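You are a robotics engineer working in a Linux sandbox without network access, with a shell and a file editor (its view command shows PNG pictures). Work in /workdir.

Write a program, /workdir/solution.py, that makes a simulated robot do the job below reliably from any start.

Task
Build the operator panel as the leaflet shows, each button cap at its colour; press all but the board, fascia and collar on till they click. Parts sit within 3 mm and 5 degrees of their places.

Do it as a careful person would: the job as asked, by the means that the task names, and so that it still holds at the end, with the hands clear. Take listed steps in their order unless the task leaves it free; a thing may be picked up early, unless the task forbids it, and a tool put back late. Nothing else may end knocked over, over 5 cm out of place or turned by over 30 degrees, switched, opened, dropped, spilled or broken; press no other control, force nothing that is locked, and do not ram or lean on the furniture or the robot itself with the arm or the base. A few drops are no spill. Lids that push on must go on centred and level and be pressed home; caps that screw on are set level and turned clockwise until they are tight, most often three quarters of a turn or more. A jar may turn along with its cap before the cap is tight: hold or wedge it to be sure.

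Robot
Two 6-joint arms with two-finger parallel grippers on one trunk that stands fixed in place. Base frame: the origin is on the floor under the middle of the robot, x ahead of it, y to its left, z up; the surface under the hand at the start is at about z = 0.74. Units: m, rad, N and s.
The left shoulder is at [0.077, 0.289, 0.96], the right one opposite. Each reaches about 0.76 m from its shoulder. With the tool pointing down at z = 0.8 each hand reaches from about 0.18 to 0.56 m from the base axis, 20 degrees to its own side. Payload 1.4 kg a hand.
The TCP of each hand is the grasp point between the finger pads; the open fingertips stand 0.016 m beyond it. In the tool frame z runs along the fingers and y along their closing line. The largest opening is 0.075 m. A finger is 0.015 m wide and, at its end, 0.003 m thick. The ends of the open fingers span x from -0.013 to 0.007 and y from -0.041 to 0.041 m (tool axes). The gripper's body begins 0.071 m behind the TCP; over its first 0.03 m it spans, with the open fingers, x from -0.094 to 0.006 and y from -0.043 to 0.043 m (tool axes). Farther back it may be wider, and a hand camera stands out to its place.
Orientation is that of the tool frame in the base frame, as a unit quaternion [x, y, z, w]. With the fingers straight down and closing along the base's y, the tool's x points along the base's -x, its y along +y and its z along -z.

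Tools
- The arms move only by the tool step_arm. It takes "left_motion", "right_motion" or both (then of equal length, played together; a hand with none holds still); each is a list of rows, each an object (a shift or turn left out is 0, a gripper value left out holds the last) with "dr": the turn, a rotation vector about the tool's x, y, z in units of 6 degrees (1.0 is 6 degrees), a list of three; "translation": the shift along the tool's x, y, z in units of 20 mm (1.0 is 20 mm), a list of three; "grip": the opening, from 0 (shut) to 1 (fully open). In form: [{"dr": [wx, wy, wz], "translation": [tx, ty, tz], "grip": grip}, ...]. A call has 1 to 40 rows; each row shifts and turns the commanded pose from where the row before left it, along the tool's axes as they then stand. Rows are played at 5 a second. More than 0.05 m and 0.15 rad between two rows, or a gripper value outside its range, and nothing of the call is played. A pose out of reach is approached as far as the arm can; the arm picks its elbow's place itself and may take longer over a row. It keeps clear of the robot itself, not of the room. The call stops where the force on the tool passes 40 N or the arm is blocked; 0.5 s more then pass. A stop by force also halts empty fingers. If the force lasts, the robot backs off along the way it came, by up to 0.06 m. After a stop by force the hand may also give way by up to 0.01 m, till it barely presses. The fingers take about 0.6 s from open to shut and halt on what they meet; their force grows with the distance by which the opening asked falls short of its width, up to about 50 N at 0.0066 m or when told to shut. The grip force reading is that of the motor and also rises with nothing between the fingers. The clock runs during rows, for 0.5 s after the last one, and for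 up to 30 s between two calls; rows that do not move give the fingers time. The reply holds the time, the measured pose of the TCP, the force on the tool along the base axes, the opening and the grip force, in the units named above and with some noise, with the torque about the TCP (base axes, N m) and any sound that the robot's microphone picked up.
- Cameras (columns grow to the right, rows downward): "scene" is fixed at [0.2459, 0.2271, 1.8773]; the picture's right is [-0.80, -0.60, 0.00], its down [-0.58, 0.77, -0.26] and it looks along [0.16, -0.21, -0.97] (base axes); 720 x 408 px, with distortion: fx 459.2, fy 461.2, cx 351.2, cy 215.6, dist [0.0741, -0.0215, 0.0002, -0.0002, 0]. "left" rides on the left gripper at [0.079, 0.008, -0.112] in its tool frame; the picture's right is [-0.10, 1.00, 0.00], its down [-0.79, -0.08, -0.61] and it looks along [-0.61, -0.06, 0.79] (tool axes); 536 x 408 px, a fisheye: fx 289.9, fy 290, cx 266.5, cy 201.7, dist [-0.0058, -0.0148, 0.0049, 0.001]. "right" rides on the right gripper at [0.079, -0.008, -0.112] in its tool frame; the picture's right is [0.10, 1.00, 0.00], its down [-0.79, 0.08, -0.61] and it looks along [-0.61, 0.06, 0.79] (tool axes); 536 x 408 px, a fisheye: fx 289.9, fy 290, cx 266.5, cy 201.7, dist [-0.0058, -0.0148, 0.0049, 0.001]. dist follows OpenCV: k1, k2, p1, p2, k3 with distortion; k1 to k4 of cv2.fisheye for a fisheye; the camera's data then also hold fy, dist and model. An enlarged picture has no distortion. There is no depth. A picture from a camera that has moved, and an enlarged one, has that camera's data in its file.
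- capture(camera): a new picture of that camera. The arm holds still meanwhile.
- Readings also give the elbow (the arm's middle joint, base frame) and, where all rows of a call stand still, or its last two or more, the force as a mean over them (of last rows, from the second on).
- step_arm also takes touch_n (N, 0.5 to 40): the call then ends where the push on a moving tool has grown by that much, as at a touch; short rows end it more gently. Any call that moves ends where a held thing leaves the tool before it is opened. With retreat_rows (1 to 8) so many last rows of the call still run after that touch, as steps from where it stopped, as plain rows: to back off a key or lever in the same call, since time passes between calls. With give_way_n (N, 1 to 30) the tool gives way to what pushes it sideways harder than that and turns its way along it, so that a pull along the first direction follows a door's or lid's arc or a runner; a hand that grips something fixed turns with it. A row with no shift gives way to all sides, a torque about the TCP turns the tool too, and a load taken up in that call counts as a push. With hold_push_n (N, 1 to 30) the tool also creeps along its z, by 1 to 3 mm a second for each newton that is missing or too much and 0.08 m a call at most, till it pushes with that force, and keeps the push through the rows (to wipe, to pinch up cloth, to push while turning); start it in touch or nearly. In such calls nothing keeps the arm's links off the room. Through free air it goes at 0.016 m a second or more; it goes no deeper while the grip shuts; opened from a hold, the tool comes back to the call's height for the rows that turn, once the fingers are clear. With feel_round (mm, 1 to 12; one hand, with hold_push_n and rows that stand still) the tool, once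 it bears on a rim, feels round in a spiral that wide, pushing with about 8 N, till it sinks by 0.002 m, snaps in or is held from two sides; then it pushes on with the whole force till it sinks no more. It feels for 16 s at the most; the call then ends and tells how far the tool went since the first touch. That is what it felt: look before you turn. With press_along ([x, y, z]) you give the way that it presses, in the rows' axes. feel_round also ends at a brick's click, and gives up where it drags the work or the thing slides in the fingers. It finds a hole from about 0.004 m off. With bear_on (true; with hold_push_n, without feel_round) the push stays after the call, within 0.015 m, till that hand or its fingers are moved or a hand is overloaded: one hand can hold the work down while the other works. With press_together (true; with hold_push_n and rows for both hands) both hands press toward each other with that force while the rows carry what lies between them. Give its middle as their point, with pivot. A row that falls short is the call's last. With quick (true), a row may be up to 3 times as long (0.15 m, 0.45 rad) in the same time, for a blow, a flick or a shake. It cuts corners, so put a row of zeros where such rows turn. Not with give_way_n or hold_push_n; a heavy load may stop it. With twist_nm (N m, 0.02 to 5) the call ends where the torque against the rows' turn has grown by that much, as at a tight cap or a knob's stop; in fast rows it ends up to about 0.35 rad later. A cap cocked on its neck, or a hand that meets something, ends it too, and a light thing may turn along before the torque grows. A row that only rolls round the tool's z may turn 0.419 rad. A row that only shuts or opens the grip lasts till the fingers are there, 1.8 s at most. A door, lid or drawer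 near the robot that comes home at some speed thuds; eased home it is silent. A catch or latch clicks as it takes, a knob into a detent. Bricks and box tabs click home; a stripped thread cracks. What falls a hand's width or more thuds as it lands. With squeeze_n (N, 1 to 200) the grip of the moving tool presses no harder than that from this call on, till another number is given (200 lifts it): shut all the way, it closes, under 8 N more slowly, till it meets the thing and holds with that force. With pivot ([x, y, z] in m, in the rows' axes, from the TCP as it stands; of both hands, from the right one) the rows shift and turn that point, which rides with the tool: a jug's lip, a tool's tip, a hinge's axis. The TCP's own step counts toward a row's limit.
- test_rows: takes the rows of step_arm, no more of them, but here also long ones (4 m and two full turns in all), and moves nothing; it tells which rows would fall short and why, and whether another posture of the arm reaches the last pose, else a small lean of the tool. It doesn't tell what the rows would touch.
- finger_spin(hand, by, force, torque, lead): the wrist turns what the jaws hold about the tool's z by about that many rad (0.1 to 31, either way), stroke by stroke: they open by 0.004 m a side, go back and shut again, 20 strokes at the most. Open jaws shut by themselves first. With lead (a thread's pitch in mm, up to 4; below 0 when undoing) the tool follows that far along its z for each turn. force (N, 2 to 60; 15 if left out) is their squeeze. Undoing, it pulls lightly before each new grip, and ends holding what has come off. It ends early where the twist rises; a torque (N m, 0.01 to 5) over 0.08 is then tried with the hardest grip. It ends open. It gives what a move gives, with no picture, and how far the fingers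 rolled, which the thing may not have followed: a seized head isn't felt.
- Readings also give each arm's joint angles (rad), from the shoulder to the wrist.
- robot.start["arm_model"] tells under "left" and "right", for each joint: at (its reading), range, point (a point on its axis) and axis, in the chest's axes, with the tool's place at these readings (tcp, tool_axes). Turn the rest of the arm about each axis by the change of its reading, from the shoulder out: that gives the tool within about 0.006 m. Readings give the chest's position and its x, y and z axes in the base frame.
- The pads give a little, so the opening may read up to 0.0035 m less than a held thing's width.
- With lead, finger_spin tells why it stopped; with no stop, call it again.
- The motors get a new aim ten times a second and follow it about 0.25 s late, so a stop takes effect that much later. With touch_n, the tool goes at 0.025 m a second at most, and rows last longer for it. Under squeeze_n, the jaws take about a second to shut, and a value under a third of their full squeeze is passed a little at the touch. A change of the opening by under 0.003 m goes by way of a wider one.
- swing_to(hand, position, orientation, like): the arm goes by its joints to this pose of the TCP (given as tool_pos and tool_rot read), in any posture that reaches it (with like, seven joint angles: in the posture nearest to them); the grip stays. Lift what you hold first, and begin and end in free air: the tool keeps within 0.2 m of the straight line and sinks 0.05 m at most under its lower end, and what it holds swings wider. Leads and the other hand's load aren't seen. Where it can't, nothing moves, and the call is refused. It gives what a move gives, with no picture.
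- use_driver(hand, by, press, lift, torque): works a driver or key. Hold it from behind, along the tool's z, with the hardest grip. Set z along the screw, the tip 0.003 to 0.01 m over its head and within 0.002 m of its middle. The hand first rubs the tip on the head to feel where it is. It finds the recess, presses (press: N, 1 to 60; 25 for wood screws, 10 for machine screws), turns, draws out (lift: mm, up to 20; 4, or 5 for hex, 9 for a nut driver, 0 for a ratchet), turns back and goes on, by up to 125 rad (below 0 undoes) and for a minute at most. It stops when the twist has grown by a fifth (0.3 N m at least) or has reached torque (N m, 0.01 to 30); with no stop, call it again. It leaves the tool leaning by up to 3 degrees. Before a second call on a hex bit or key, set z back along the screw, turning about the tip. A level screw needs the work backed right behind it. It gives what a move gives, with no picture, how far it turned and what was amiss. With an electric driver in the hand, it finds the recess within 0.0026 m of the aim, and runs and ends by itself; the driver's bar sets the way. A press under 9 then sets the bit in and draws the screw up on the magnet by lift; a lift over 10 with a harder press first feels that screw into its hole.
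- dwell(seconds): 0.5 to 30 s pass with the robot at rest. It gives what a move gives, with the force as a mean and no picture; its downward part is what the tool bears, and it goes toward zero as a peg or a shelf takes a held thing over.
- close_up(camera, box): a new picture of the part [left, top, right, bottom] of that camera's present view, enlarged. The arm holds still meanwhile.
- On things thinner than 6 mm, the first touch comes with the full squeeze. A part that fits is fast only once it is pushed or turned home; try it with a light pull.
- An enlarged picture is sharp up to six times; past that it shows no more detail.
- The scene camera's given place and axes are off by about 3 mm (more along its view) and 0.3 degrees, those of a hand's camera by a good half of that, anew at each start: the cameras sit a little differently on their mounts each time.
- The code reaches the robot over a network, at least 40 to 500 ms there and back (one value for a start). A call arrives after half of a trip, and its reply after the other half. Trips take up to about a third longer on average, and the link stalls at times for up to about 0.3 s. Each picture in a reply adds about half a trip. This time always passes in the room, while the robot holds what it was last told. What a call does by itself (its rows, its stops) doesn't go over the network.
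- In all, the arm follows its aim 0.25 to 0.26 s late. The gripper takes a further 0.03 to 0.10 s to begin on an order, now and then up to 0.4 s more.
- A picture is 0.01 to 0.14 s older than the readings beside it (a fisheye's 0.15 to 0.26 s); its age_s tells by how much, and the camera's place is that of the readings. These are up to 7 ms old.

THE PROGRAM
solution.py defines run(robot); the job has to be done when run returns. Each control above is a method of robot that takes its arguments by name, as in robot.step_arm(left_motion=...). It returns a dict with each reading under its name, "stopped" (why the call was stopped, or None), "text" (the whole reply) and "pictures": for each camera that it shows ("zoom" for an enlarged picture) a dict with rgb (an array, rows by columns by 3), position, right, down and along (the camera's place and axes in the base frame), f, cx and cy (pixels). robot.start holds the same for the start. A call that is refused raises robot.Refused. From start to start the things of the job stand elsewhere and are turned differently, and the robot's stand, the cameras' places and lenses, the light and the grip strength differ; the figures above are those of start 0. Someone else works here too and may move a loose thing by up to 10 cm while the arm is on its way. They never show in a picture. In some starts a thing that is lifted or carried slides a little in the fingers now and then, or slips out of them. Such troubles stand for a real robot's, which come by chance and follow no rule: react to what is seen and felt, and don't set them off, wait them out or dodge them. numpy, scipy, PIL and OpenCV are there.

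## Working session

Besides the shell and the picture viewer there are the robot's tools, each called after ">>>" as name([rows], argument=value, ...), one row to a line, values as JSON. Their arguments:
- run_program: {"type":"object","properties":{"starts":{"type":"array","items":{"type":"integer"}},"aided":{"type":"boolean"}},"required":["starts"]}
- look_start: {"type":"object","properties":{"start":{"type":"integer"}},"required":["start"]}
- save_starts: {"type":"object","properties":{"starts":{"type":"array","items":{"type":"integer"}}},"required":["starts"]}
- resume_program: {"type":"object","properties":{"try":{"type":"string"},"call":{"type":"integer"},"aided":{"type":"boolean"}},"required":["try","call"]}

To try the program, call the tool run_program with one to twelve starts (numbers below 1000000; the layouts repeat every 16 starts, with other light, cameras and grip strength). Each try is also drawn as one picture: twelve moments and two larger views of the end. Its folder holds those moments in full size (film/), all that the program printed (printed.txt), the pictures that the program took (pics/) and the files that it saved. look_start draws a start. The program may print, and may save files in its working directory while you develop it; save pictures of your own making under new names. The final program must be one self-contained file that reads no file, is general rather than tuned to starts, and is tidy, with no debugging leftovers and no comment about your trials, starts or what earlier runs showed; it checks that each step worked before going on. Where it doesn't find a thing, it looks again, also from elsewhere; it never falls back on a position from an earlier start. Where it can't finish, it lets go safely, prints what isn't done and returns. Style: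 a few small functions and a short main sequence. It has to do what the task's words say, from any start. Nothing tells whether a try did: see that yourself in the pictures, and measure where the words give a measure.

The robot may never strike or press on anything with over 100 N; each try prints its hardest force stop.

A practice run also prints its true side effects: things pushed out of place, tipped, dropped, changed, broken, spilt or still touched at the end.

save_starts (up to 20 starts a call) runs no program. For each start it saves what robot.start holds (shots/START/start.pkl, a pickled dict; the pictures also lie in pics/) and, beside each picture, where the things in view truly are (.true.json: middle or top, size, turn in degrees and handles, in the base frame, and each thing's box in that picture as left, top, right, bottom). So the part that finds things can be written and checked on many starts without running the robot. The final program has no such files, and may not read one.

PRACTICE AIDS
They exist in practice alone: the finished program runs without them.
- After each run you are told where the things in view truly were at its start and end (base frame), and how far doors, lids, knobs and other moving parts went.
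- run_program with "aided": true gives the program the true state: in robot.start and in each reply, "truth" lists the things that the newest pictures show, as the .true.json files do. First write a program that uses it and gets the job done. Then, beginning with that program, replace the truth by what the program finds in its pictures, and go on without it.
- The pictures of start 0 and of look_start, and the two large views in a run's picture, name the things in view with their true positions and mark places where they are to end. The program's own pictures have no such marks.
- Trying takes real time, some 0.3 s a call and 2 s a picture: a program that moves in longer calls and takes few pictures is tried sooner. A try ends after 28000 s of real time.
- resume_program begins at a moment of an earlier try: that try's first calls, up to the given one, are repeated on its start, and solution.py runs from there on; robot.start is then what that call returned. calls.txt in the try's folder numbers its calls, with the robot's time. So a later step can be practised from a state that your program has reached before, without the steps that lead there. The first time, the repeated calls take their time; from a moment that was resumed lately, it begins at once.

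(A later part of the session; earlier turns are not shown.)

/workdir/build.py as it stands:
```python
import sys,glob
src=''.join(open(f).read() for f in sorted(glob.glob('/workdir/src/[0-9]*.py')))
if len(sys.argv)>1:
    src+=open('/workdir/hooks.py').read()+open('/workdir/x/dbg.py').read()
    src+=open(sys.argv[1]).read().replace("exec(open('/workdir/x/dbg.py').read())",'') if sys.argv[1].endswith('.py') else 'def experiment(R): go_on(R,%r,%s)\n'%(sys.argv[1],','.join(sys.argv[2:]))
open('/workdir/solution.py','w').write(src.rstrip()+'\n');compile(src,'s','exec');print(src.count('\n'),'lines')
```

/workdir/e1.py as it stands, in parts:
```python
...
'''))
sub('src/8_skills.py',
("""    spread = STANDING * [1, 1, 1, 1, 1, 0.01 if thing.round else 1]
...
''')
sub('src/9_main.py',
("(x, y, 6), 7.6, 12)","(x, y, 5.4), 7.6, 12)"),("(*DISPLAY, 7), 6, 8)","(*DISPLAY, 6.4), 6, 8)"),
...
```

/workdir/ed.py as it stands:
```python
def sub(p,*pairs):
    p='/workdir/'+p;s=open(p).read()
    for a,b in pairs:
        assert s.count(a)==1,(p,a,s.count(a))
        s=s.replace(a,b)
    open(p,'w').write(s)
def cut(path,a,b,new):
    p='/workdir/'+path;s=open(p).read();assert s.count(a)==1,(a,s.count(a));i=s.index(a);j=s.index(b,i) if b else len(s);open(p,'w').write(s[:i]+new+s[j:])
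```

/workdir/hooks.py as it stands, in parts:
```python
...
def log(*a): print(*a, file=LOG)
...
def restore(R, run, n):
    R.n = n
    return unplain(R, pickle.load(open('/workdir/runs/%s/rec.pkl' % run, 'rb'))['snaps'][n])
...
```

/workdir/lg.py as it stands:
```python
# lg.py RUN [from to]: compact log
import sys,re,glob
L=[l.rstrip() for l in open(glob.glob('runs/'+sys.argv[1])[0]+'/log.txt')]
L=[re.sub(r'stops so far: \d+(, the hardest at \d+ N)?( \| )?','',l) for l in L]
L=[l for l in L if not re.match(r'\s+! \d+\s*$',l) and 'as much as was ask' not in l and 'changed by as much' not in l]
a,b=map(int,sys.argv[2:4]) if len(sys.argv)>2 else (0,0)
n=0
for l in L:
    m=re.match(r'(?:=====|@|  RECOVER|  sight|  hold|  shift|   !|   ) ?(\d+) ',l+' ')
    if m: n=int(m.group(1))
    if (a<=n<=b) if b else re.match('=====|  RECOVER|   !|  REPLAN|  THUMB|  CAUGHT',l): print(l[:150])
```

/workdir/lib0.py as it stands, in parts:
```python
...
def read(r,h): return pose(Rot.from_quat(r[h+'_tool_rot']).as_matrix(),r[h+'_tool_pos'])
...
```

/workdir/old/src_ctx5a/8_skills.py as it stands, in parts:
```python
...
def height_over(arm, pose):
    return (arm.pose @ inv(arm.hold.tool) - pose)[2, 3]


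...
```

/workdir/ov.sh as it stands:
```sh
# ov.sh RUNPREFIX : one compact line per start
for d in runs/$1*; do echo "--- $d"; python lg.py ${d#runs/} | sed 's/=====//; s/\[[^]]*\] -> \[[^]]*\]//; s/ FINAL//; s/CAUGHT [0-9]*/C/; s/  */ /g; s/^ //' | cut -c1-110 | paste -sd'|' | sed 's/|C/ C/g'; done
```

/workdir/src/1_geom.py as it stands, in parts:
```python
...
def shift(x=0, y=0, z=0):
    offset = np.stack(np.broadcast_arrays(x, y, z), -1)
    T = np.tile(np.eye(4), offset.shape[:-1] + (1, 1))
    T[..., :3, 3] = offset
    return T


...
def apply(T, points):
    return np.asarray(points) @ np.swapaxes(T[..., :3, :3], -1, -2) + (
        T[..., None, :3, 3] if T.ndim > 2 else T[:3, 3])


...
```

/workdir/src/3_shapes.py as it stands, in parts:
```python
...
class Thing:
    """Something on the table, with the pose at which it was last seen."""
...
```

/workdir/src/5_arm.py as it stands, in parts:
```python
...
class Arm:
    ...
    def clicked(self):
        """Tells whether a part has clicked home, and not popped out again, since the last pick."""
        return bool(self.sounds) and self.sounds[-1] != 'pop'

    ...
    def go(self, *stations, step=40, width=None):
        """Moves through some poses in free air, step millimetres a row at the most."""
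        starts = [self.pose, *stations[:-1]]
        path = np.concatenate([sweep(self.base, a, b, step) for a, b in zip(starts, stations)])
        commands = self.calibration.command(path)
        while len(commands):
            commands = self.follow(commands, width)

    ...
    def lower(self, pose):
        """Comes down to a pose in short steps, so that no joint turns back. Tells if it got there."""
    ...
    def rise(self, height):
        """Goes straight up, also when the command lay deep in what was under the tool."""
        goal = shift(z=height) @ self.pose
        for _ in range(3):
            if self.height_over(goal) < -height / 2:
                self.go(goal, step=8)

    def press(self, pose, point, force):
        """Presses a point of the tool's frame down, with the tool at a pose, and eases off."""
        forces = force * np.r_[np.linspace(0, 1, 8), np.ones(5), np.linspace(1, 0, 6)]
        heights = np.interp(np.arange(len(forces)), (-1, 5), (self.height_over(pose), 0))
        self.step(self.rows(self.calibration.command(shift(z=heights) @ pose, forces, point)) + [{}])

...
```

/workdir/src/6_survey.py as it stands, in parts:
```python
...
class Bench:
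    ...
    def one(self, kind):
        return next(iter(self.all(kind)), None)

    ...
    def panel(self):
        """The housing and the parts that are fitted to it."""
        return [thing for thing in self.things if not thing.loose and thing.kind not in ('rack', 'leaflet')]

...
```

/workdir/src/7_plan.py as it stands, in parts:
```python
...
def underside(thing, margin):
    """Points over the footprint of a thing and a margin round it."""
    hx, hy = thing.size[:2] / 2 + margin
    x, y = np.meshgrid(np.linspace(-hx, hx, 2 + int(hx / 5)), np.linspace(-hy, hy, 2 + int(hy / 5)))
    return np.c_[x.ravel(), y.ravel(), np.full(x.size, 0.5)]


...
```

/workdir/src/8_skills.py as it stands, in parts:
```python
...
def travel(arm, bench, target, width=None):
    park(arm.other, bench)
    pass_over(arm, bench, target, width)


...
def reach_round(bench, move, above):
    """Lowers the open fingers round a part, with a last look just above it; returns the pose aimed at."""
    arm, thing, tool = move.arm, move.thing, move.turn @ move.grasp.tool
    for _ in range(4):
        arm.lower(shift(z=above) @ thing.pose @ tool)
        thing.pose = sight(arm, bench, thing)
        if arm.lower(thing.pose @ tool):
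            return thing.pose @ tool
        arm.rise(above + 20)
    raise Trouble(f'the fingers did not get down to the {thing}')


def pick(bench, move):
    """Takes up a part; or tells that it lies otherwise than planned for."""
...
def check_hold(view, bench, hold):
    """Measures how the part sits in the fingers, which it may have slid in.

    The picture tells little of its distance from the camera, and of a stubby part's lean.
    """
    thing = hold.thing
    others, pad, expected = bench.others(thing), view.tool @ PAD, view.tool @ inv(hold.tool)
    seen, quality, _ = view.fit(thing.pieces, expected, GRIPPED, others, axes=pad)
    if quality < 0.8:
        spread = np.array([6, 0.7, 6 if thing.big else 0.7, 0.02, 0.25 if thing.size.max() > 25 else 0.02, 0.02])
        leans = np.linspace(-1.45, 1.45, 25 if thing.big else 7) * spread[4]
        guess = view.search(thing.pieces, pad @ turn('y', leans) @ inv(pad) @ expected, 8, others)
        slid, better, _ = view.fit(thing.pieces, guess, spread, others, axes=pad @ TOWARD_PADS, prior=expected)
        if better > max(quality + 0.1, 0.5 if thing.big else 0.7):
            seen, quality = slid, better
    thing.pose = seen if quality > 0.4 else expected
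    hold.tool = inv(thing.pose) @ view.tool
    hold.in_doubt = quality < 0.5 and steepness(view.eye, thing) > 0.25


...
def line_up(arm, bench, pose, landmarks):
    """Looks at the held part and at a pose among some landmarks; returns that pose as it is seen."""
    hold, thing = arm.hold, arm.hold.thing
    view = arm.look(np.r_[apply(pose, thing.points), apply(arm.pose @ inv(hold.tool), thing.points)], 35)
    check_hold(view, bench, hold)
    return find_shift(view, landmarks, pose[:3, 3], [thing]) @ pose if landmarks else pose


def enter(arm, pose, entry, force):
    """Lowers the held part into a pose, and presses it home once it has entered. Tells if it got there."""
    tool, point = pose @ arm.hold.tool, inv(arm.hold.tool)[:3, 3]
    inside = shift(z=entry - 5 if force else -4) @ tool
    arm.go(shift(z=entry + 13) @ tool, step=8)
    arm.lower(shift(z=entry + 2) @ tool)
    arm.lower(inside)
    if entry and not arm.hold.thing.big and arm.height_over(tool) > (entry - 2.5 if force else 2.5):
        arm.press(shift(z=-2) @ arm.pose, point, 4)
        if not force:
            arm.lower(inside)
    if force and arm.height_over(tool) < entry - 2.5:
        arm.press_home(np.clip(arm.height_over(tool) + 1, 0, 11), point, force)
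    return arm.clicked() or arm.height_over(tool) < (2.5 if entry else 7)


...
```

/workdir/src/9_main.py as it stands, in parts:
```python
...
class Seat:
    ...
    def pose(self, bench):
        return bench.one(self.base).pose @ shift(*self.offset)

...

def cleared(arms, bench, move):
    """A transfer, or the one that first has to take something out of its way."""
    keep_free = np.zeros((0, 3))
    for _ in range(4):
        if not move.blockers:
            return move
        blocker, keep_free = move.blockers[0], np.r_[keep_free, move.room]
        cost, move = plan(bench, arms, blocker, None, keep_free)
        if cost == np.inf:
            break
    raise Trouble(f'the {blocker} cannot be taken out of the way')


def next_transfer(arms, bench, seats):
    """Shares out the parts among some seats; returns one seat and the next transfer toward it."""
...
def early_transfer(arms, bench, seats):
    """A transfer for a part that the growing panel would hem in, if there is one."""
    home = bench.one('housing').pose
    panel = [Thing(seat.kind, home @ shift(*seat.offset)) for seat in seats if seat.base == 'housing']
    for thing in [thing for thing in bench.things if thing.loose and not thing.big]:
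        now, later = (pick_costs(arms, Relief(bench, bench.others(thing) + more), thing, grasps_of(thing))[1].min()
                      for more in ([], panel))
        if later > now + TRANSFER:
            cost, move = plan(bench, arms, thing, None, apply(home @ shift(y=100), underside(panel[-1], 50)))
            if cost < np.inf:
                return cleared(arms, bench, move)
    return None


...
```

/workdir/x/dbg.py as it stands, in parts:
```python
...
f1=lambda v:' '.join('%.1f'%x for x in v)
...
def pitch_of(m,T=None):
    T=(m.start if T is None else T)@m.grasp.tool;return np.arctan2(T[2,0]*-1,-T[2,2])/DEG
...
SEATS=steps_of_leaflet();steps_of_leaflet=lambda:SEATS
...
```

View /workdir/v/a.png

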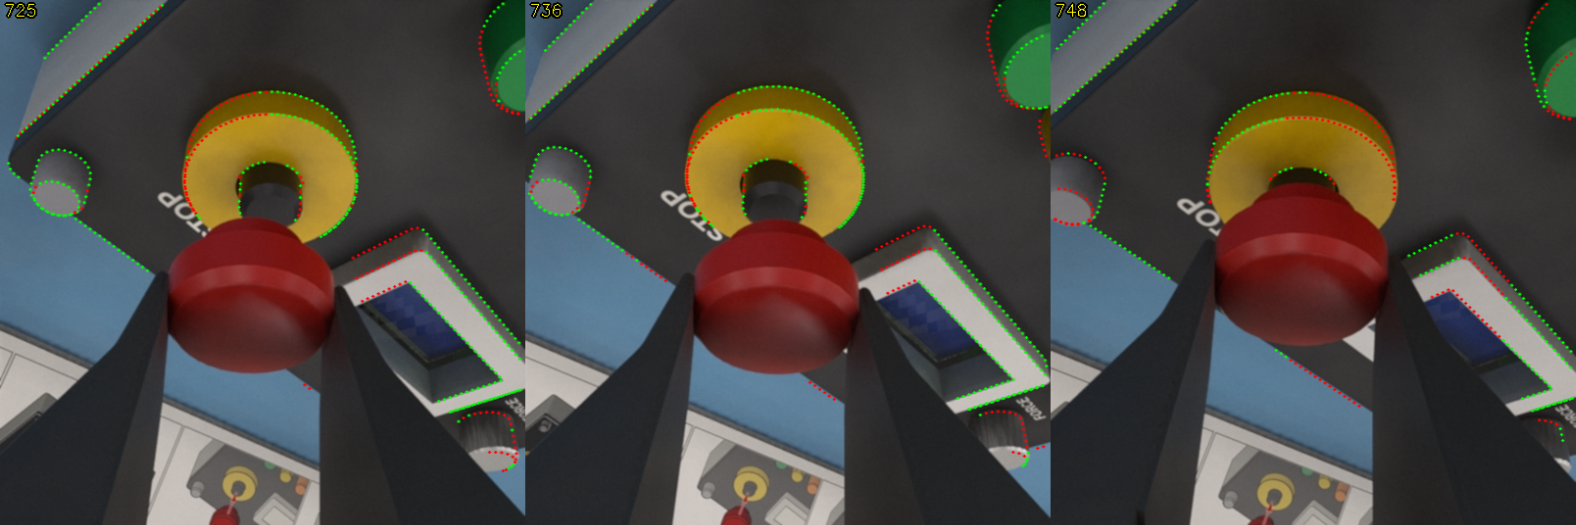

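```bash
cd /workdir && grep -H "RECOVER" runs/02[3-8]*/log.txt runs/03[0367]*/log.txt | grep -i "slip\|left the tool\|not gripped" | cut -c1-150; python - <<'E'
import ed
ed.sub('src/8_skills.py',
("        spread = np.array([6, 0.7, 6 if thing.big else 0.7, 0.02, 0.25 if thing.size.max() > 25 else 0.02, 0.02])\n        leans = np.linspace(-1.45, 1.45, 25 if thing.big else 7) * spread[4]\n",
 "        lean = 0.02 if thing.tipped or thing.size.max() < 25 else 0.25\n        spread = np.array([6, 0.7, 6 if thing.big else 0.7, 0.02, lean, 0.02])\n        leans = np.linspace(-1.45, 1.45, 25 if thing.big else 7) * lean\n"),
("and of a stubby part's lean.","and of a stubby or toppled part's lean."),
("        if arm.lower(thing.pose @ tool):\n            return thing.pose @ tool\n",
 "        goal = thing.pose @ tool\n        if arm.lower(goal) and norm((arm.pose - goal)[:3, 3]) < 5.5:\n            return goal\n"),
('''and presses it home once it has entered. Tells if it got there."""''','''and presses it home once it has entered. Tells if it may be let go."""'''),
("    return arm.clicked() or arm.height_over(tool) < (2.5 if entry else 7)\n",
 "    return arm.clicked() or arm.height_over(tool) < (max(2.5, entry / 3) if force else 2.5 if entry else 7)\n"))
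ed.sub('src/9_main.py',
('''def cleared(arms, bench, move):
    """A transfer, or the one that first has to take something out of its way."""
    keep_free = np.zeros((0, 3))
''','''def behind_panel(bench):
    """Points over the place that the finished panel keeps a hand from."""
    housing = bench.one('housing')
    return apply(housing.pose @ shift(y=100), underside(housing, 50))


def cleared(arms, bench, move):
    """A transfer, or the one that first has to take something out of its way."""
    keep_free = behind_panel(bench)
'''),
("apply(home @ shift(y=100), underside(panel[-1], 50)))","behind_panel(bench))"))
E
python - <<'E'
from dv import *
print(Thing('housing',np.eye(4)).size,Thing('fascia',np.eye(4)).size)
E
cat plans.sh; sed -n 1,60p t5.py
```

```text
runs/023_start9/log.txt:  RECOVER 179 the screen was not gripped
runs/037_start112/log.txt:  RECOVER 471 the rivet has slipped out of the fingers 
runs/037_start115/log.txt:  RECOVER 292 the right arm was stopped in row 8 (right hand): the held thing left the tool; the commanded pose is now the m
[240. 186.  40.] [240. 150.  13.]
export OMP_NUM_THREADS=1; (python t5.py 0 1 2 3 4 5 6 7 > v/p0.txt 2>&1 &  python t5.py 8 9 10 11 12 13 14 15 > v/p1.txt 2>&1; wait); cat v/p0.txt v/p1.txt
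from dv import *
import time
src=open('hooks.py').read();exec(src[src.index('def unplain'):src.index('def restore')])
def layout(s):
    f=sorted(glob.glob(f'runs/0[12][19]_start{s+16}/rec.pkl'))[-1];d=pickle.load(open(f,'rb'));arms,B,_=unplain(None,list(d['snaps'].values())[-1])
    if '019' in f:
        r=Run(f.split('/')[1]);C=Bench(B.things[0]);[C.place_leaflet(r.view(n)) for n,v in r.views.items() if v['caller'].startswith('scan')];B.one('leaflet').pose=C.one('leaflet').pose
    return arms,B
def cached(s):
    import os
    if not os.path.exists(f'v/lay{s}.pkl'):
        exec(src[src.index('def plain'):src.index('def snap')],globals());open(f'v/lay{s}.pkl','wb').write(plain(*layout(s)))
    return unplain(None,open(f'v/lay{s}.pkl','rb').read())[:2]
def desc(m):
    g=m.grasp.tool;return '%s%s p%.0f w%.0f'%(m.arm.side[0],'!' if m.final else '(%.0f,%.0f,%.0f)'%(*m.end[:2,3],heading(m.end)/DEG),np.degrees(np.arccos(-g[2,2])),m.grasp.width)+(' t%.0f'%(tilt(m.end)/DEG) if tilt(m.end)>.01 else '')
def simulate(arms,B,verbose=True):
    out=[];n=0;S=steps_of_leaflet()
    for s,c in zip(S[6],'green blue white orange yellow green'.split()): s.colour=c
    while m:=early_transfer(arms,B,sum(S,[])):
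        out.append('early %s %s'%(m.thing.kind,desc(m)));m.thing.pose=m.end;n+=1
        if n>8: break
    for seats in S:
        txt=[];kind=seats[0].kind;k=0
        while seats:
            try:
                k+=1
                if k>16: raise Trouble('LOOP')
                seat,m=next_transfer(arms,B,seats);n+=1;m.thing.pose=m.end
                if m.thing.kind!=kind: txt.append('[%s]'%m.thing.kind)
                elif not m.final or kind in('window','screen','board','fascia'): txt.append(desc(m))
                if m.final: m.thing.pose=seat.pose(B);m.thing.loose=False;seats.remove(seat)
            except Trouble as e:
                txt.append('FAIL '+str(e));seat=seats.pop();t=[t for t in B.things if seat.takes(t)][0]
                if verbose: why(B,arms,t,seat.pose(B))
                t.pose=seat.pose(B);t.loose=False
        if txt: out.append(kind+':'+' '.join(txt))
    return n,out
def why(B,arms,t,goal):
    rel=Relief(B,B.others(t));G=grasps_of(t);tu=turns_of(t);o=[]
    class Free:
        failures=[];cost=staticmethod(lambda p:np.zeros(p.shape[:-2]))
    for name,P in(('start',t.pose),('end',goal)):
        for a in arms:
            c=reach_costs(a,rel,P@tu,G,True).min(0);c0=reach_costs(a,Free,P@tu,G,True).min(0)
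            f=lambda c:' '.join('w%.0f:%d..%d'%(w,*np.percentile([np.degrees(np.arccos(-g[2,2])).round() for g in G.tool[np.isfinite(c)&(G.width==w)]],[0,100])) for w in np.unique(G.width[np.isfinite(c)]))
            o.append(f'{name} {a.side[0]} ok[{f(c)}] reach[{f(c0)}]')
    print('  ',t.kind,t.pose[:2,3].round(),'%.0f'%(heading(t.pose)/DEG),'->',goal[:2,3].round(),'; '.join(o))
if __name__=='__main__':
  for s in map(int,sys.argv[1:]):
    arms,B=cached(s);t0=time.time();n,out=simulate(arms,B)
    print(s,n,'%.0fs'%(time.time()-t0),' | '.join(out),flush=True)
```

```bash
cd /workdir && python - <<'E'
import ed
ed.sub('src/9_main.py',
('''    housing = bench.one('housing')
    return apply(housing.pose @ shift(y=100), underside(housing, 50))
''','''    return apply(bench.one('housing').pose, np.mgrid[-170:171:10, -25:226:10, :1].reshape(3, -1).T)
'''))
E
time bash plans.sh | cut -c1-330
```

```text
0 21 17s early relay l(440,204,-0) p40 w18 | board:l! p10 w34 | screen:r! p40 w32 | fascia:r! p50 w70 | window:l! p25 w48
1 20 27s board:l! p10 w34 | screen:l! p5 w32 | fascia:l! p45 w70 | window:l! p5 w48
2 26 23s early relay l(488,204,-0) p50 w18 | early rivet l(422,95,-28) p50 w14 | board:l! p25 w34 | screen:l! p50 w32 | fascia:[knob] [rivet] r(584,-228,-20) p35 w70 l(656,372,-20) p45 w35 l! p20 w70 | window:l! p50 w48
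3 21 21s board:l! p5 w34 | screen:l! p5 w32 | fascia:r(560,-180,-0) p10 w35 l! p40 w35 | window:l! p0 w48
4 20 23s board:l! p10 w34 | screen:l! p5 w32 | fascia:r! p35 w35 | window:l! p0 w48
5 23 21s board:l! p15 w47 | screen:l! p30 w32 | fascia:[cap] [rivet] r(488,-180,-20) p25 w35 l! p45 w35 | window:l! p30 w48
6 24 20s early rivet l(434,47,-31) p55 w14 | board:l(632,300,-120) p15 w15 l! p15 w34 | screen:l(656,156,-20) p25 w32 l! p50 w32 | fascia:r(656,-300,-60) p40 w70 r! p50 w70 | window:l! p50 w48
7 26 28s early knob l(440,-156,-45) p40 w22 | early screen l(488,276,-60) p35 w72 | board:l! p40 w15 | screen:l! p25 w32 | fascia:r(656,-252,-20) p35 w70 [rivet] [window] r(392,300,80) p45 w35 l! p45 w35 | window:l! p25 w48
8 20 22s board:l! p10 w34 | screen:l! p5 w32 | fascia:r! p35 w35 | window:l! p5 w48
9 25 23s board:l! p20 w34 | screen:l! p15 w72 | fascia:[rivet] [rivet] [window] [rivet] r(416,252,-0) p45 w70 l! p40 w35 | window:l! p20 w48
10 21 19s board:l! p25 w34 | screen:l! p5 w32 | fascia:r(560,-180,-40) p25 w70 l! p45 w35 | window:l! p5 w48
11 20 18s board:l! p10 w34 | screen:r! p30 w32 | fascia:r! p40 w70 | window:l! p35 w48
12 20 19s board:l! p10 w34 | screen:l! p10 w32 | fascia:l! p50 w70 | window:l! p5 w48
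13 25 21s board:l! p40 w34 | screen:l! p30 w72 | fascia:[cap] [knob] r(632,-132,-0) p45 w35 l(632,420,-20) p50 w35 l! p25 w70 | window:l! p25 w48 t15 | cap:r(488,12,30) p20 w18
14 20 19s board:l! p10 w34 | screen:l! p5 w32 | fascia:l! p50 w70 | window:l! p0 w48
15 22 19s board:l! p15 w34 | screen:l! p10 w32 | fascia:[cap] r(560,-180,-20) p15 w35 l! p40 w35 | window:l! p10 w48
real	2m59.906s
user	5m22.470s
sys	0m12.130s
```

```bash
cd /workdir && bash ov.sh 037 | grep -v "^---" | tr '|' '\n' | grep " C" ; python lg.py 037_start122 1 900 | grep -B4 -A0 CAUGHT | grep -v "^--" | cut -c1-80 | head -70
```

```text
196 screen r p45 w32  C
369 rivet r p45 w14 aside tipped 1 -> p45 tilt 90 C C C C C C C C C
504 rivet l p50 w14 aside tipped 1 -> p-40 tilt 0 C
600 rivet r p40 w14  C C C C C C C C C C
146 board l p5 w34  C
332 fascia r p35 w35  C
140 board l p15 w47  C C
259 relay l p35 w18  C C
456 fascia l p50 w35  C
228 relay l p10 w18  C
458 green cap l p10 w18  C
657 knob l p40 w22  C C C C C C C C
585 knob r p35 w22  C
176 screen l p10 w32  C C
581 blue cap r p30 w18  C
707 mushroom r p20 w36  C C
148 board l p10 w34  C C C
242 relay l p15 w22  C
605 blue cap l p15 w18  C
  shift 244 q0.76 joint 0.73 0.2 0.0 0.9 refine 0.0 -0.0 -0.0
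    247 lower x2  : 1.0 0.0 9.9 -0.2 0.0 -0.1 Fz 0.4
    250 lower x3  : 0.7 -1.1 6.2 -0.0 -0.2 -0.1 Fz 6.9
    251 press x1 4.0 : 1.6 -0.6 6.1 -0.1 -1.0 0.4 Fz 6.0
  CAUGHT 251
  shift 476 q0.93 joint 0.69 0.5 -0.1 0.1 refine -0.1 0.7 0.2
    479 lower x2  : 1.3 -0.6 12.3 -0.0 0.1 0.3 Fz -0.5
    482 lower x3  : 2.4 -1.4 7.2 -0.4 -0.8 -0.1 Fz 6.4
    483 press x1 4.0 : 2.7 -0.9 7.3 -0.5 -1.0 -0.1 Fz 5.0
  CAUGHT 483
  shift 676 q0.89 joint 0.56 -0.6 0.1 0.7 refine -0.0 0.2 0.0
    679 lower x2  : 0.4 -0.5 11.2 0.1 -0.1 -0.1 Fz 0.4
    683 lower x4  : 4.2 0.3 7.5 -0.1 -0.6 0.1 Fz 6.2
    684 press x1 4.0 : 5.3 0.2 7.3 -0.1 -0.6 0.1 Fz 6.2
  CAUGHT 684
  shift 689 q0.94 joint 0.59 -0.2 -0.4 1.1 refine -0.0 0.2 0.0
    692 lower x2  : -1.6 0.5 9.6 0.1 0.6 0.1 Fz -0.7
    695 lower x3  : 4.9 0.1 7.1 -0.3 -1.2 0.0 Fz 5.2
    696 press x1 4.0 : 5.9 -0.7 7.2 -0.5 -1.3 0.1 Fz 4.8
  CAUGHT 696
  shift 701 q0.89 joint 0.59 -0.0 -0.2 1.0 refine -0.0 0.2 0.0
    704 lower x2  : 1.2 -0.3 10.0 -0.0 -0.0 -0.2 Fz -0.3
    707 lower x3  : 3.5 -0.4 7.3 0.0 -0.9 0.1 Fz 4.1
    708 press x1 4.0 : 5.3 -0.8 7.4 0.2 -1.3 -0.0 Fz 4.9
  CAUGHT 708
  shift 713 q0.94 joint 0.57 0.0 1.1 1.0 refine -0.0 0.2 0.0
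    716 lower x2  : 0.8 -0.8 12.2 -0.1 0.2 -0.2 Fz -0.9
    720 lower x4  : 3.8 -0.0 7.3 -0.3 -0.9 0.0 Fz 5.7
    721 press x1 4.0 : 4.4 -0.9 7.1 -0.1 -1.2 -0.0 Fz 5.0
  CAUGHT 721
  shift 726 q0.94 joint 0.60 -0.1 -0.8 1.0 refine -0.0 0.2 0.0
    729 lower x2  : 1.6 1.0 10.1 -0.1 -0.4 0.3 Fz 0.2
    732 lower x3  : 3.3 -1.2 7.5 -0.1 -0.6 -0.2 Fz 4.0
    733 press x1 4.0 : 4.9 -1.3 7.4 0.2 -1.1 -0.0 Fz 5.7
  CAUGHT 733
  shift 738 q0.94 joint 0.58 0.4 1.3 0.7 refine 0.2 0.2 0.1
    741 lower x2  : 1.1 -0.0 11.6 -0.1 -0.2 0.2 Fz 0.3
    745 lower x4  : 4.2 -1.3 7.4 0.0 -1.3 -0.2 Fz 3.0
    746 press x1 4.0 : 5.4 -0.4 7.9 -0.4 -1.5 -0.2 Fz 5.5
  CAUGHT 746
  shift 751 q0.89 joint 0.59 -0.2 -0.5 0.8 refine -0.0 0.2 0.0
    754 lower x2  : 2.1 0.4 11.2 0.1 -0.4 0.1 Fz 0.4
    758 lower x4  : 5.0 -0.8 7.8 -0.1 -1.0 -0.2 Fz 5.6
    759 press x1 4.0 : 5.8 -1.3 7.9 -0.3 -1.2 -0.2 Fz 4.2
  CAUGHT 759
  shift 764 q0.89 joint 0.60 0.2 -0.5 0.8 refine 0.1 0.1 0.1
    767 lower x2  : -0.2 -0.9 11.0 -0.2 0.0 -0.1 Fz 0.9
    771 lower x4  : 4.0 -0.6 7.7 0.0 -0.9 -0.1 Fz 6.0
    772 press x1 4.0 : 5.3 -0.9 7.7 -0.2 -1.3 -0.3 Fz 5.2
  CAUGHT 772
```

```bash
cd /workdir && python lg.py 037_start122 772 790 | cut -c1-80; cat > t68.py <<'E'
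# for each placement: hover offset (first lower) and outcome, in the radial/tangential frame of the arm
import re,glob,numpy as np
X=[]
for d in sorted(glob.glob('runs/02[68]*/log.txt')+glob.glob('runs/03[0367]*/log.txt')):
    for blk in re.split(r'(?======)',open(d).read()):
        m=re.match(r'===== (\d+) (.*?) ([lr]) p(\S+) w(\d+).*-> \[\s*(\S+)\s+(\S+)\s*\] FINAL',blk)
        if not m: continue
        k=m.group(2).split()[-1];w=np.array([float(m.group(6))-60,float(m.group(7))-(300 if m.group(3)=='l' else -300)]);w/=np.hypot(*w);M=np.array([w,[-w[1],w[0]]])
        for j,t in enumerate(re.split(r'  hold ',blk.split('THUMB')[0])[1:]):
            L=[np.array(l.split(':')[1].split()[:3],float) for l in t.split('\n') if re.match(r'    \d+ (lower|press)',l)]
            if len(L)<2: continue
            X.append((k,float(m.group(4)),j,'CAUGHT' in t,*(M@L[0][:2]),*(M@L[1][:2]),*(M@L[-1][:2])))
for k in('cap','knob','relay','rivet','mushroom','collar','screen','board','fascia','window'):
    for lo,hi in((-30,22),(22,70)):
        A=np.array([x[1:] for x in X if x[0]==k and lo<x[1]<hi],float)
        if not len(A): continue
        F=A[A[:,1]==0];ok=A[A[:,2]==0];c=A[A[:,2]==1];f=lambda B,i:'%4.1f±%.1f %4.1f±%.1f'%(B[:,i].mean(),B[:,i].std(),B[:,i+1].mean(),B[:,i+1].std()) if len(B) else '-'
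        print('%-8s p<%d first tries %3d caught %2d | ok: hover %s end %s | caught %2d: hover %s slid to %s'%(k,hi,len(F),F[:,2].sum(),f(ok,3),f(ok,7),len(c),f(c,3),f(c,7)))
E
python t68.py
```

```text
    772 press x1 4.0 : 5.3 -0.9 7.7 -0.2 -1.3 -0.3 Fz 5.2
  CAUGHT 772
  hold 777 q0.94 -0.1 -0.0 0.1 -0.0 0.1 0.0
  shift 777 q0.94 joint 0.58 -0.6 1.0 1.1 refine -0.1 0.1 0.0
    781 lower x3  : -1.5 -0.3 10.3 -0.1 0.2 0.3 Fz 1.1
    784 lower x3  : -0.6 -0.2 2.4 0.1 0.3 0.2 Fz 1.2
    785 press x1 10.0 : 0.4 -0.4 -1.2 0.2 -0.2 0.3 Fz 7.7 SNAP
@787
===== 787 collar r p25 w44 [ 342. -355.] -> [475.  65.] FINAL
cap      p<22 first tries 118 caught  6 | ok: hover -0.0±1.0  0.1±0.6 end  0.4±0.6 -0.1±0.6 | caught  6: hover  0.6±1.2  0.3±0.4 slid to  2.3±0.4  0.4±0.2
cap      p<70 first tries  32 caught  9 | ok: hover -0.5±1.6  0.1±0.5 end -0.2±1.1 -0.3±0.9 | caught 23: hover -1.0±2.3  0.3±0.8 slid to  3.4±1.4  0.4±0.7
knob     p<22 first tries  26 caught  2 | ok: hover  0.1±1.2  0.3±0.5 end  0.3±0.6 -0.1±0.5 | caught  2: hover -0.1±0.2 -0.1±0.6 slid to  2.1±0.7  0.3±0.2
knob     p<70 first tries  24 caught  9 | ok: hover -0.3±1.5  0.1±0.6 end -0.3±0.9 -0.2±0.6 | caught 30: hover -1.0±2.2 -0.0±0.8 slid to  3.1±1.5  0.1±0.7
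relay    p<22 first tries  46 caught  8 | ok: hover -0.4±1.4 -0.1±0.6 end  0.4±0.7  0.2±0.6 | caught 15: hover -1.0±1.7  0.5±0.9 slid to  1.3±1.6  0.1±0.9
relay    p<70 first tries  14 caught  3 | ok: hover -0.4±0.9  0.0±0.8 end  0.9±1.6  0.4±0.7 | caught  6: hover  1.5±4.8  0.4±1.6 slid to  3.9±3.2  0.3±1.5
rivet    p<22 first tries  78 caught  2 | ok: hover  0.0±1.0 -0.1±0.5 end  0.6±1.0  0.2±0.7 | caught  2: hover  0.1±0.1 -1.3±0.6 slid to  1.3±1.1 -0.0±0.1
rivet    p<70 first tries  32 caught  4 | ok: hover -0.3±1.3 -0.3±0.8 end  0.6±1.1  0.4±1.1 | caught 14: hover -1.7±2.0  0.0±0.5 slid to  2.3±1.5  0.3±0.8
mushroom p<22 first tries  13 caught  1 | ok: hover -0.3±1.5  0.1±1.0 end -0.1±0.8 -0.0±0.6 | caught  2: hover -1.1±0.6 -0.4±1.0 slid to  3.3±1.0  0.4±0.2
mushroom p<70 first tries  13 caught  1 | ok: hover -0.3±1.0  0.0±0.6 end  0.7±0.7 -0.2±0.6 | caught  1: hover -0.5±0.0 -0.1±0.0 slid to  3.6±0.0 -0.2±0.0
collar   p<22 first tries  16 caught  1 | ok: hover -0.4±1.0  0.2±0.7 end  0.5±0.4 -0.0±0.6 | caught  1: hover -2.2±0.0  0.9±0.0 slid to  2.6±0.0  0.1±0.0
collar   p<70 first tries   9 caught  1 | ok: hover -0.7±1.2  0.2±0.7 end  0.5±1.0  0.1±0.5 | caught  8: hover -0.1±1.8 -0.4±2.0 slid to  1.5±2.0 -0.1±1.9
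screen   p<22 first tries  19 caught  4 | ok: hover  0.1±1.2 -0.3±0.7 end  0.3±0.8  0.4±0.4 | caught 17: hover -9.5±7.3 -0.6±0.8 slid to -7.4±6.7 -0.3±0.8
screen   p<70 first tries  13 caught  2 | ok: hover -0.2±1.3  0.2±0.5 end -0.2±0.7  0.2±0.9 | caught  2: hover  1.0±0.1 -0.3±0.5 slid to  3.2±0.1  0.2±1.3
board    p<22 first tries  22 caught  6 | ok: hover -0.6±1.5 -0.2±0.6 end -0.0±0.7 -0.1±0.7 | caught  9: hover -0.5±1.5 -0.3±0.9 slid to  0.3±1.3 -0.1±1.2
board    p<70 first tries   9 caught  2 | ok: hover -0.5±1.2  0.0±0.8 end  0.3±0.6 -0.1±0.7 | caught  2: hover  0.9±0.4 -0.4±0.0 slid to  1.4±0.1  0.7±0.4
fascia   p<22 first tries   2 caught  0 | ok: hover  0.4±0.3 -0.8±0.0 end  0.2±0.3 -0.2±0.2 | caught  0: hover - slid to -
fascia   p<70 first tries  26 caught  3 | ok: hover  0.2±1.3 -0.0±0.8 end  0.4±0.6 -0.1±0.5 | caught  3: hover -1.6±1.4 -0.1±1.2 slid to  0.9±1.7 -0.6±1.0
window   p<22 first tries  16 caught  0 | ok: hover -0.3±0.8 -0.2±0.5 end  0.8±0.6  0.1±0.7 | caught  0: hover - slid to -
window   p<70 first tries  10 caught  0 | ok: hover -0.2±0.6 -0.1±0.8 end  0.3±1.0  0.0±0.7 | caught  0: hover - slid to -
```

```bash
cd /workdir && cat >> t68.py <<'E'
print()
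for ks in(('cap','knob'),('relay','rivet','mushroom')):
  for lo,hi in((-30,22),(22,37),(37,70)):
    A=np.array([x[1:] for x in X if x[0] in ks and lo<x[1]<hi],float);s=''
    for a,b in((-9,-3),(-3,-2),(-2,-1),(-1,0),(0,1),(1,2),(2,9)):
        B=A[(A[:,3]>=a)&(A[:,3]<b)];s+=' [%d,%d) %d/%d'%(a,b,(B[:,2]==0).sum(),len(B))
    print(ks[0],'p<%d'%hi,s)
for x in X:
    if x[0] in('cap','knob') and x[1]>22 and x[3] and x[4]<-1: print(x[:3],np.round(x[4:],1))
E
python t68.py | sed -n '21,$p'
```

```text
cap p<22  [-9,-3) 1/1 [-3,-2) 4/4 [-2,-1) 16/17 [-1,0) 51/53 [0,1) 53/55 [1,2) 16/19 [2,9) 4/4
cap p<37  [-9,-3) 1/7 [-3,-2) 7/9 [-2,-1) 3/11 [-1,0) 16/24 [0,1) 10/14 [1,2) 3/5 [2,9) 2/2
cap p<70  [-9,-3) 0/1 [-3,-2) 2/3 [-2,-1) 4/7 [-1,0) 0/8 [0,1) 6/10 [1,2) 1/7 [2,9) 1/1
relay p<22  [-9,-3) 5/7 [-3,-2) 2/3 [-2,-1) 20/24 [-1,0) 48/52 [0,1) 46/54 [1,2) 13/13 [2,9) 4/4
relay p<37  [-9,-3) 2/3 [-3,-2) 0/0 [-2,-1) 14/14 [-1,0) 14/17 [0,1) 17/18 [1,2) 4/5 [2,9) 1/1
relay p<70  [-9,-3) 0/4 [-3,-2) 0/1 [-2,-1) 2/6 [-1,0) 2/2 [0,1) 7/11 [1,2) 1/2 [2,9) 0/0
('cap', 25.0, 2) [-1.   0.4  1.  -0.1  2.6 -0.3]
('cap', 25.0, 3) [-1.4 -0.7  2.3 -0.1  2.7  0.5]
('knob', 35.0, 1) [-4.  -1.1  2.3 -0.7  2.6 -0.5]
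('knob', 35.0, 2) [-5.2 -1.   2.  -0.1  3.   0.3]
('knob', 35.0, 3) [-2.2  0.4  2.2  0.6  2.6  0.7]
('knob', 35.0, 4) [-1.1 -0.2  2.6 -0.3  3.  -0.3]
('knob', 35.0, 5) [-6.4 -0.4  2.2 -0.9  2.8 -0.5]
('knob', 35.0, 6) [-1.5  0.9  1.2  0.5  1.5  0.7]
('knob', 35.0, 8) [-7.3 -1.   1.8 -0.   1.8 -0.5]
('cap', 40.0, 0) [-1.2  1.9  3.2 -0.3  4.6 -0.8]
('cap', 40.0, 1) [-5.9  1.3  3.6  1.4  4.8  0.9]
('knob', 50.0, 3) [-2.2  0.4  2.3  0.4  2.4  0.6]
('cap', 30.0, 0) [-1.4 -0.2  2.1 -0.   1.4  0.1]
('cap', 30.0, 1) [-2.1  0.6  0.4  1.  -0.1 -0.3]
('cap', 30.0, 2) [-8.3  0.2 -0.3  1.4  0.5  1.6]
('knob', 30.0, 0) [-1.7  0.3  1.9  0.2  2.7 -0. ]
('cap', 25.0, 0) [-3.7  0.6  3.   0.4  3.7  0.4]
('cap', 25.0, 1) [-1.2 -0.1  1.8  0.3  3.   1.1]
('knob', 50.0, 1) [-1.4  0.9  3.   1.4  2.   1.5]
('knob', 40.0, 1) [-1.7  0.2  4.8  1.   5.9  0.4]
('cap', 30.0, 0) [-1.2  0.3  3.1  0.4  2.9 -0.1]
```

```bash
cd /workdir && grep "^@" runs/037_start122/log.txt | tr '\n' ' ' && cat > x/e_drag.py <<'E'
def trial(arm, pose, entry, k):
    tool, point = pose @ arm.hold.tool, inv(arm.hold.tool)[:3, 3]
    inside = shift(z=entry - 5) @ tool
    o=lambda:'(%s)'%f1((arm.pose-tool)[:3,3])
    arm.go(shift(z=entry + 13) @ tool, step=8)
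    arm.lower(shift(z=entry + 2) @ tool);s=o()
    arm.lower(inside);s+=o()
    if arm.height_over(tool) > entry - 2.5:
        slide = (arm.pose - tool)[:2, 3]
        arm.go(shift(*-slide * min(k, 8 / norm(slide))) @ arm.pose, step=2);s+=' drag'+o()
        arm.press(shift(z=-2) @ arm.pose, point, 4);s+=' press'+o()
    print(k,s,'IN' if arm.height_over(tool) < entry - 2.5 else 'caught',*arm.sounds)
    arm.rise(entry+30-arm.height_over(tool))
def experiment(R):
    arms,bench,x=restore(R,'037_start122',657);seats=sum(SEATS,[])
    for s,(d,c) in zip(seats,x['seats']): s.done,s.colour=d,c
    seat,move=next_transfer(arms,bench,[s for s in SEATS[7] if not s.done])
    print(move.thing,move.arm.side,pitch_of(move),pick(bench,move));arm=move.arm
    landmarks=sorted(bench.panel(),key=lambda part:part.kind!=seat.base);offset=inv(landmarks[0].pose)@move.end
    for i in range(12):
        travel(arm,bench,shift(z=seat.entry+22)@landmarks[0].pose@offset@arm.hold.tool)
        seen=line_up(arm,bench,landmarks[0].pose@offset,landmarks)
        trial(arm,seen,seat.entry,2.5 if i<8 else 1.5)
        if arm.sounds: break
E
python build.py x/e_drag.py
```

```text
@142 surveyed @142  @176  @201  @228  @266  @329  @354  @379  @405  @431  @455  @496  @523  @550  @577  @603  @631  @657  @787  @820  @845  2079 lines
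```

>>> resume_program(try="037_start122", call=657)

```text
start 122: the program ran to its end; ended at 1240 s after 25 calls; force stops 0; side effects: op knob is still touched; picture: runs/038_start122/film.png
truly, at the start (base frame, m): green circuit board middle [0.686, 0.407, 0.767], turned -103.0 degrees; black fascia middle [0.566, -0.165, 0.747], turned -81.0 degrees; yellow collar middle [0.338, -0.337, 0.744], turned -48.0 degrees; orange relay middle [0.502, 0.546, 0.749], turned -162.0 degrees; orange relay middle [0.36, 0.175, 0.749], turned 104.0 degrees; blue screen middle [0.436, 0.429, 0.747], turned 65.0 degrees; grey push rivet middle [0.563, -0.005, 0.753], turned 100.0 degrees; grey push rivet middle [0.597, 0.088, 0.753], turned -67.0 degrees; grey push rivet middle [0.319, 0.283, 0.753], turned 4.0 degrees; grey push rivet middle [0.278, 0.292, 0.753], turned 113.0 degrees; white glass window middle [0.304, 0.462, 0.747], turned -104.0 degrees; green button cap middle [0.317, -0.128, 0.748], turned -96.0 degrees; blue button cap middle [0.419, -0.288, 0.748], turned -92.0 degrees; white button cap middle [0.384, -0.012, 0.748], turned -20.0 degrees; orange button cap middle [0.326, 0.018, 0.748], turned -17.0 degrees; yellow button cap middle [0.413, -0.106, 0.748], turned -130.0 degrees
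truly, at the end (base frame, m): green circuit board middle [0.459, 0.152, 0.779], turned -88.0 degrees; black fascia middle [0.459, 0.152, 0.781], turned -88.0 degrees; yellow collar middle [0.338, -0.337, 0.744], turned -48.0 degrees; orange relay middle [0.442, 0.108, 0.768], turned 91.0 degrees; orange relay middle [0.439, 0.2, 0.768], turned 93.0 degrees; blue screen middle [0.481, 0.165, 0.77], turned -88.0 degrees; grey push rivet middle [0.4, 0.042, 0.786], turned 123.0 degrees; grey push rivet middle [0.526, 0.046, 0.786], turned -72.0 degrees; grey push rivet middle [0.393, 0.258, 0.786], turned 9.0 degrees; grey push rivet middle [0.519, 0.262, 0.786], turned 109.0 degrees; white glass window middle [0.481, 0.165, 0.79], turned 92.0 degrees; green button cap middle [0.41, 0.221, 0.797], turned -44.0 degrees; blue button cap middle [0.411, 0.193, 0.797], turned -30.0 degrees; white button cap middle [0.412, 0.165, 0.797], turned -38.0 degrees; orange button cap middle [0.413, 0.137, 0.797], turned 8.0 degrees; yellow button cap middle [0.414, 0.109, 0.797], turned -99.0 degrees
knob left 40.00000000000001 True
2.5 (-0.8 0.2 9.5)(-0.1 -0.1 -0.6) IN snap
calls 682 real 71 wait 69
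```

```bash
cd /workdir && python - <<'E'
import ed
ed.sub('x/e_drag.py',("    arm.rise(entry+30-arm.height_over(tool))\n","    if not arm.sounds: arm.rise(entry+30-arm.height_over(tool))\n"),
("trial(arm,seen,seat.entry,2.5 if i<8 else 1.5)","print(end='%d '%i);trial(arm,shift([1.5,2,1,1.5][i%4])@seen,seat.entry,2.5)"))
E
python build.py x/e_drag.py
```

```text
2079 lines
```

>>> resume_program(try="037_start122", call=657)

```text
start 122: the program ran to its end; ended at 1520 s after 178 calls; force stops 0; side effects: op knob is still touched; picture: runs/039_start122/film.png
truly, at the start (base frame, m): green circuit board middle [0.686, 0.407, 0.767], turned -103.0 degrees; black fascia middle [0.566, -0.165, 0.747], turned -81.0 degrees; yellow collar middle [0.338, -0.337, 0.744], turned -48.0 degrees; orange relay middle [0.502, 0.546, 0.749], turned -162.0 degrees; orange relay middle [0.36, 0.175, 0.749], turned 104.0 degrees; blue screen middle [0.436, 0.429, 0.747], turned 65.0 degrees; grey push rivet middle [0.563, -0.005, 0.753], turned 100.0 degrees; grey push rivet middle [0.597, 0.088, 0.753], turned -67.0 degrees; grey push rivet middle [0.319, 0.283, 0.753], turned 4.0 degrees; grey push rivet middle [0.278, 0.292, 0.753], turned 113.0 degrees; white glass window middle [0.304, 0.462, 0.747], turned -104.0 degrees; green button cap middle [0.317, -0.128, 0.748], turned -96.0 degrees; blue button cap middle [0.419, -0.288, 0.748], turned -92.0 degrees; white button cap middle [0.384, -0.012, 0.748], turned -20.0 degrees; orange button cap middle [0.326, 0.018, 0.748], turned -17.0 degrees; yellow button cap middle [0.413, -0.106, 0.748], turned -130.0 degrees
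truly, at the end (base frame, m): green circuit board middle [0.465, 0.151, 0.779], turned -90.0 degrees; black fascia middle [0.465, 0.15, 0.781], turned -90.0 degrees; yellow collar middle [0.338, -0.337, 0.744], turned -48.0 degrees; blue screen middle [0.487, 0.163, 0.77], turned -90.0 degrees; grey push rivet middle [0.402, 0.042, 0.786], turned 121.0 degrees; grey push rivet middle [0.528, 0.042, 0.786], turned -74.0 degrees; grey push rivet middle [0.402, 0.258, 0.786], turned 7.0 degrees; grey push rivet middle [0.528, 0.258, 0.786], turned 107.0 degrees; white glass window middle [0.487, 0.162, 0.79], turned 90.0 degrees; green button cap middle [0.418, 0.221, 0.797], turned -45.0 degrees; blue button cap middle [0.418, 0.193, 0.797], turned -31.0 degrees; white button cap middle [0.418, 0.165, 0.797], turned -40.0 degrees; orange button cap middle [0.418, 0.137, 0.797], turned 7.0 degrees; yellow button cap middle [0.418, 0.109, 0.797], turned -100.0 degrees; green button cap middle [0.418, 0.081, 0.797], turned -177.0 degrees; silver knob middle [0.461, 0.234, 0.837], turned -53.0 degrees
knob left 40.00000000000001 True
0 2.5 (-1.4 -0.5 9.3)(3.9 -0.9 7.6) drag(2.9 0.3 7.9) press(2.5 0.3 7.7) caught
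1 2.5 (0.1 0.4 11.1)(4.3 -0.6 7.3) drag(3.5 0.6 7.8) press(3.1 -0.3 7.6) caught
2 2.5 (0.2 -0.1 11.7)(3.9 -1.4 7.5) drag(3.8 0.8 8.0) press(3.7 0.8 7.7) caught
3 2.5 (1.6 0.0 11.8)(3.7 -1.1 7.2) drag(1.7 0.6 7.6) press(1.2 -0.5 7.4) caught
4 2.5 (0.3 1.3 9.6)(4.0 -0.7 7.5) drag(3.6 0.7 7.9) press(3.2 -0.7 7.4) caught
5 2.5 (-0.5 -0.8 8.8)(4.8 -0.4 7.9) drag(3.7 -0.4 8.4) press(3.1 -0.6 8.0) caught
6 2.5 (0.6 -0.6 10.4)(3.9 0.1 7.5) drag(3.0 -0.7 7.8) press(2.5 -1.1 7.6) caught
7 2.5 (1.4 -0.1 10.3)(3.6 -1.0 7.9) drag(3.2 0.2 7.9) press(2.7 0.7 7.7) caught
8 2.5 (0.6 -0.0 9.6)(4.1 0.0 7.7) drag(2.8 -1.1 8.0) press(2.4 -0.5 7.8) caught
9 2.5 (0.9 1.0 9.8)(3.8 -0.8 7.8) drag(2.2 -0.1 8.2) press(1.9 -0.6 7.9) caught
10 2.5 (0.5 -0.7 12.2)(3.8 -1.1 7.7) drag(3.7 0.7 8.1) press(3.4 0.5 8.0) caught
11 2.5 (-0.9 0.7 11.1)(4.3 -0.2 7.6) drag(3.6 -0.3 8.0) press(3.1 0.4 8.0) caught
calls 835 real 850 wait 842
```

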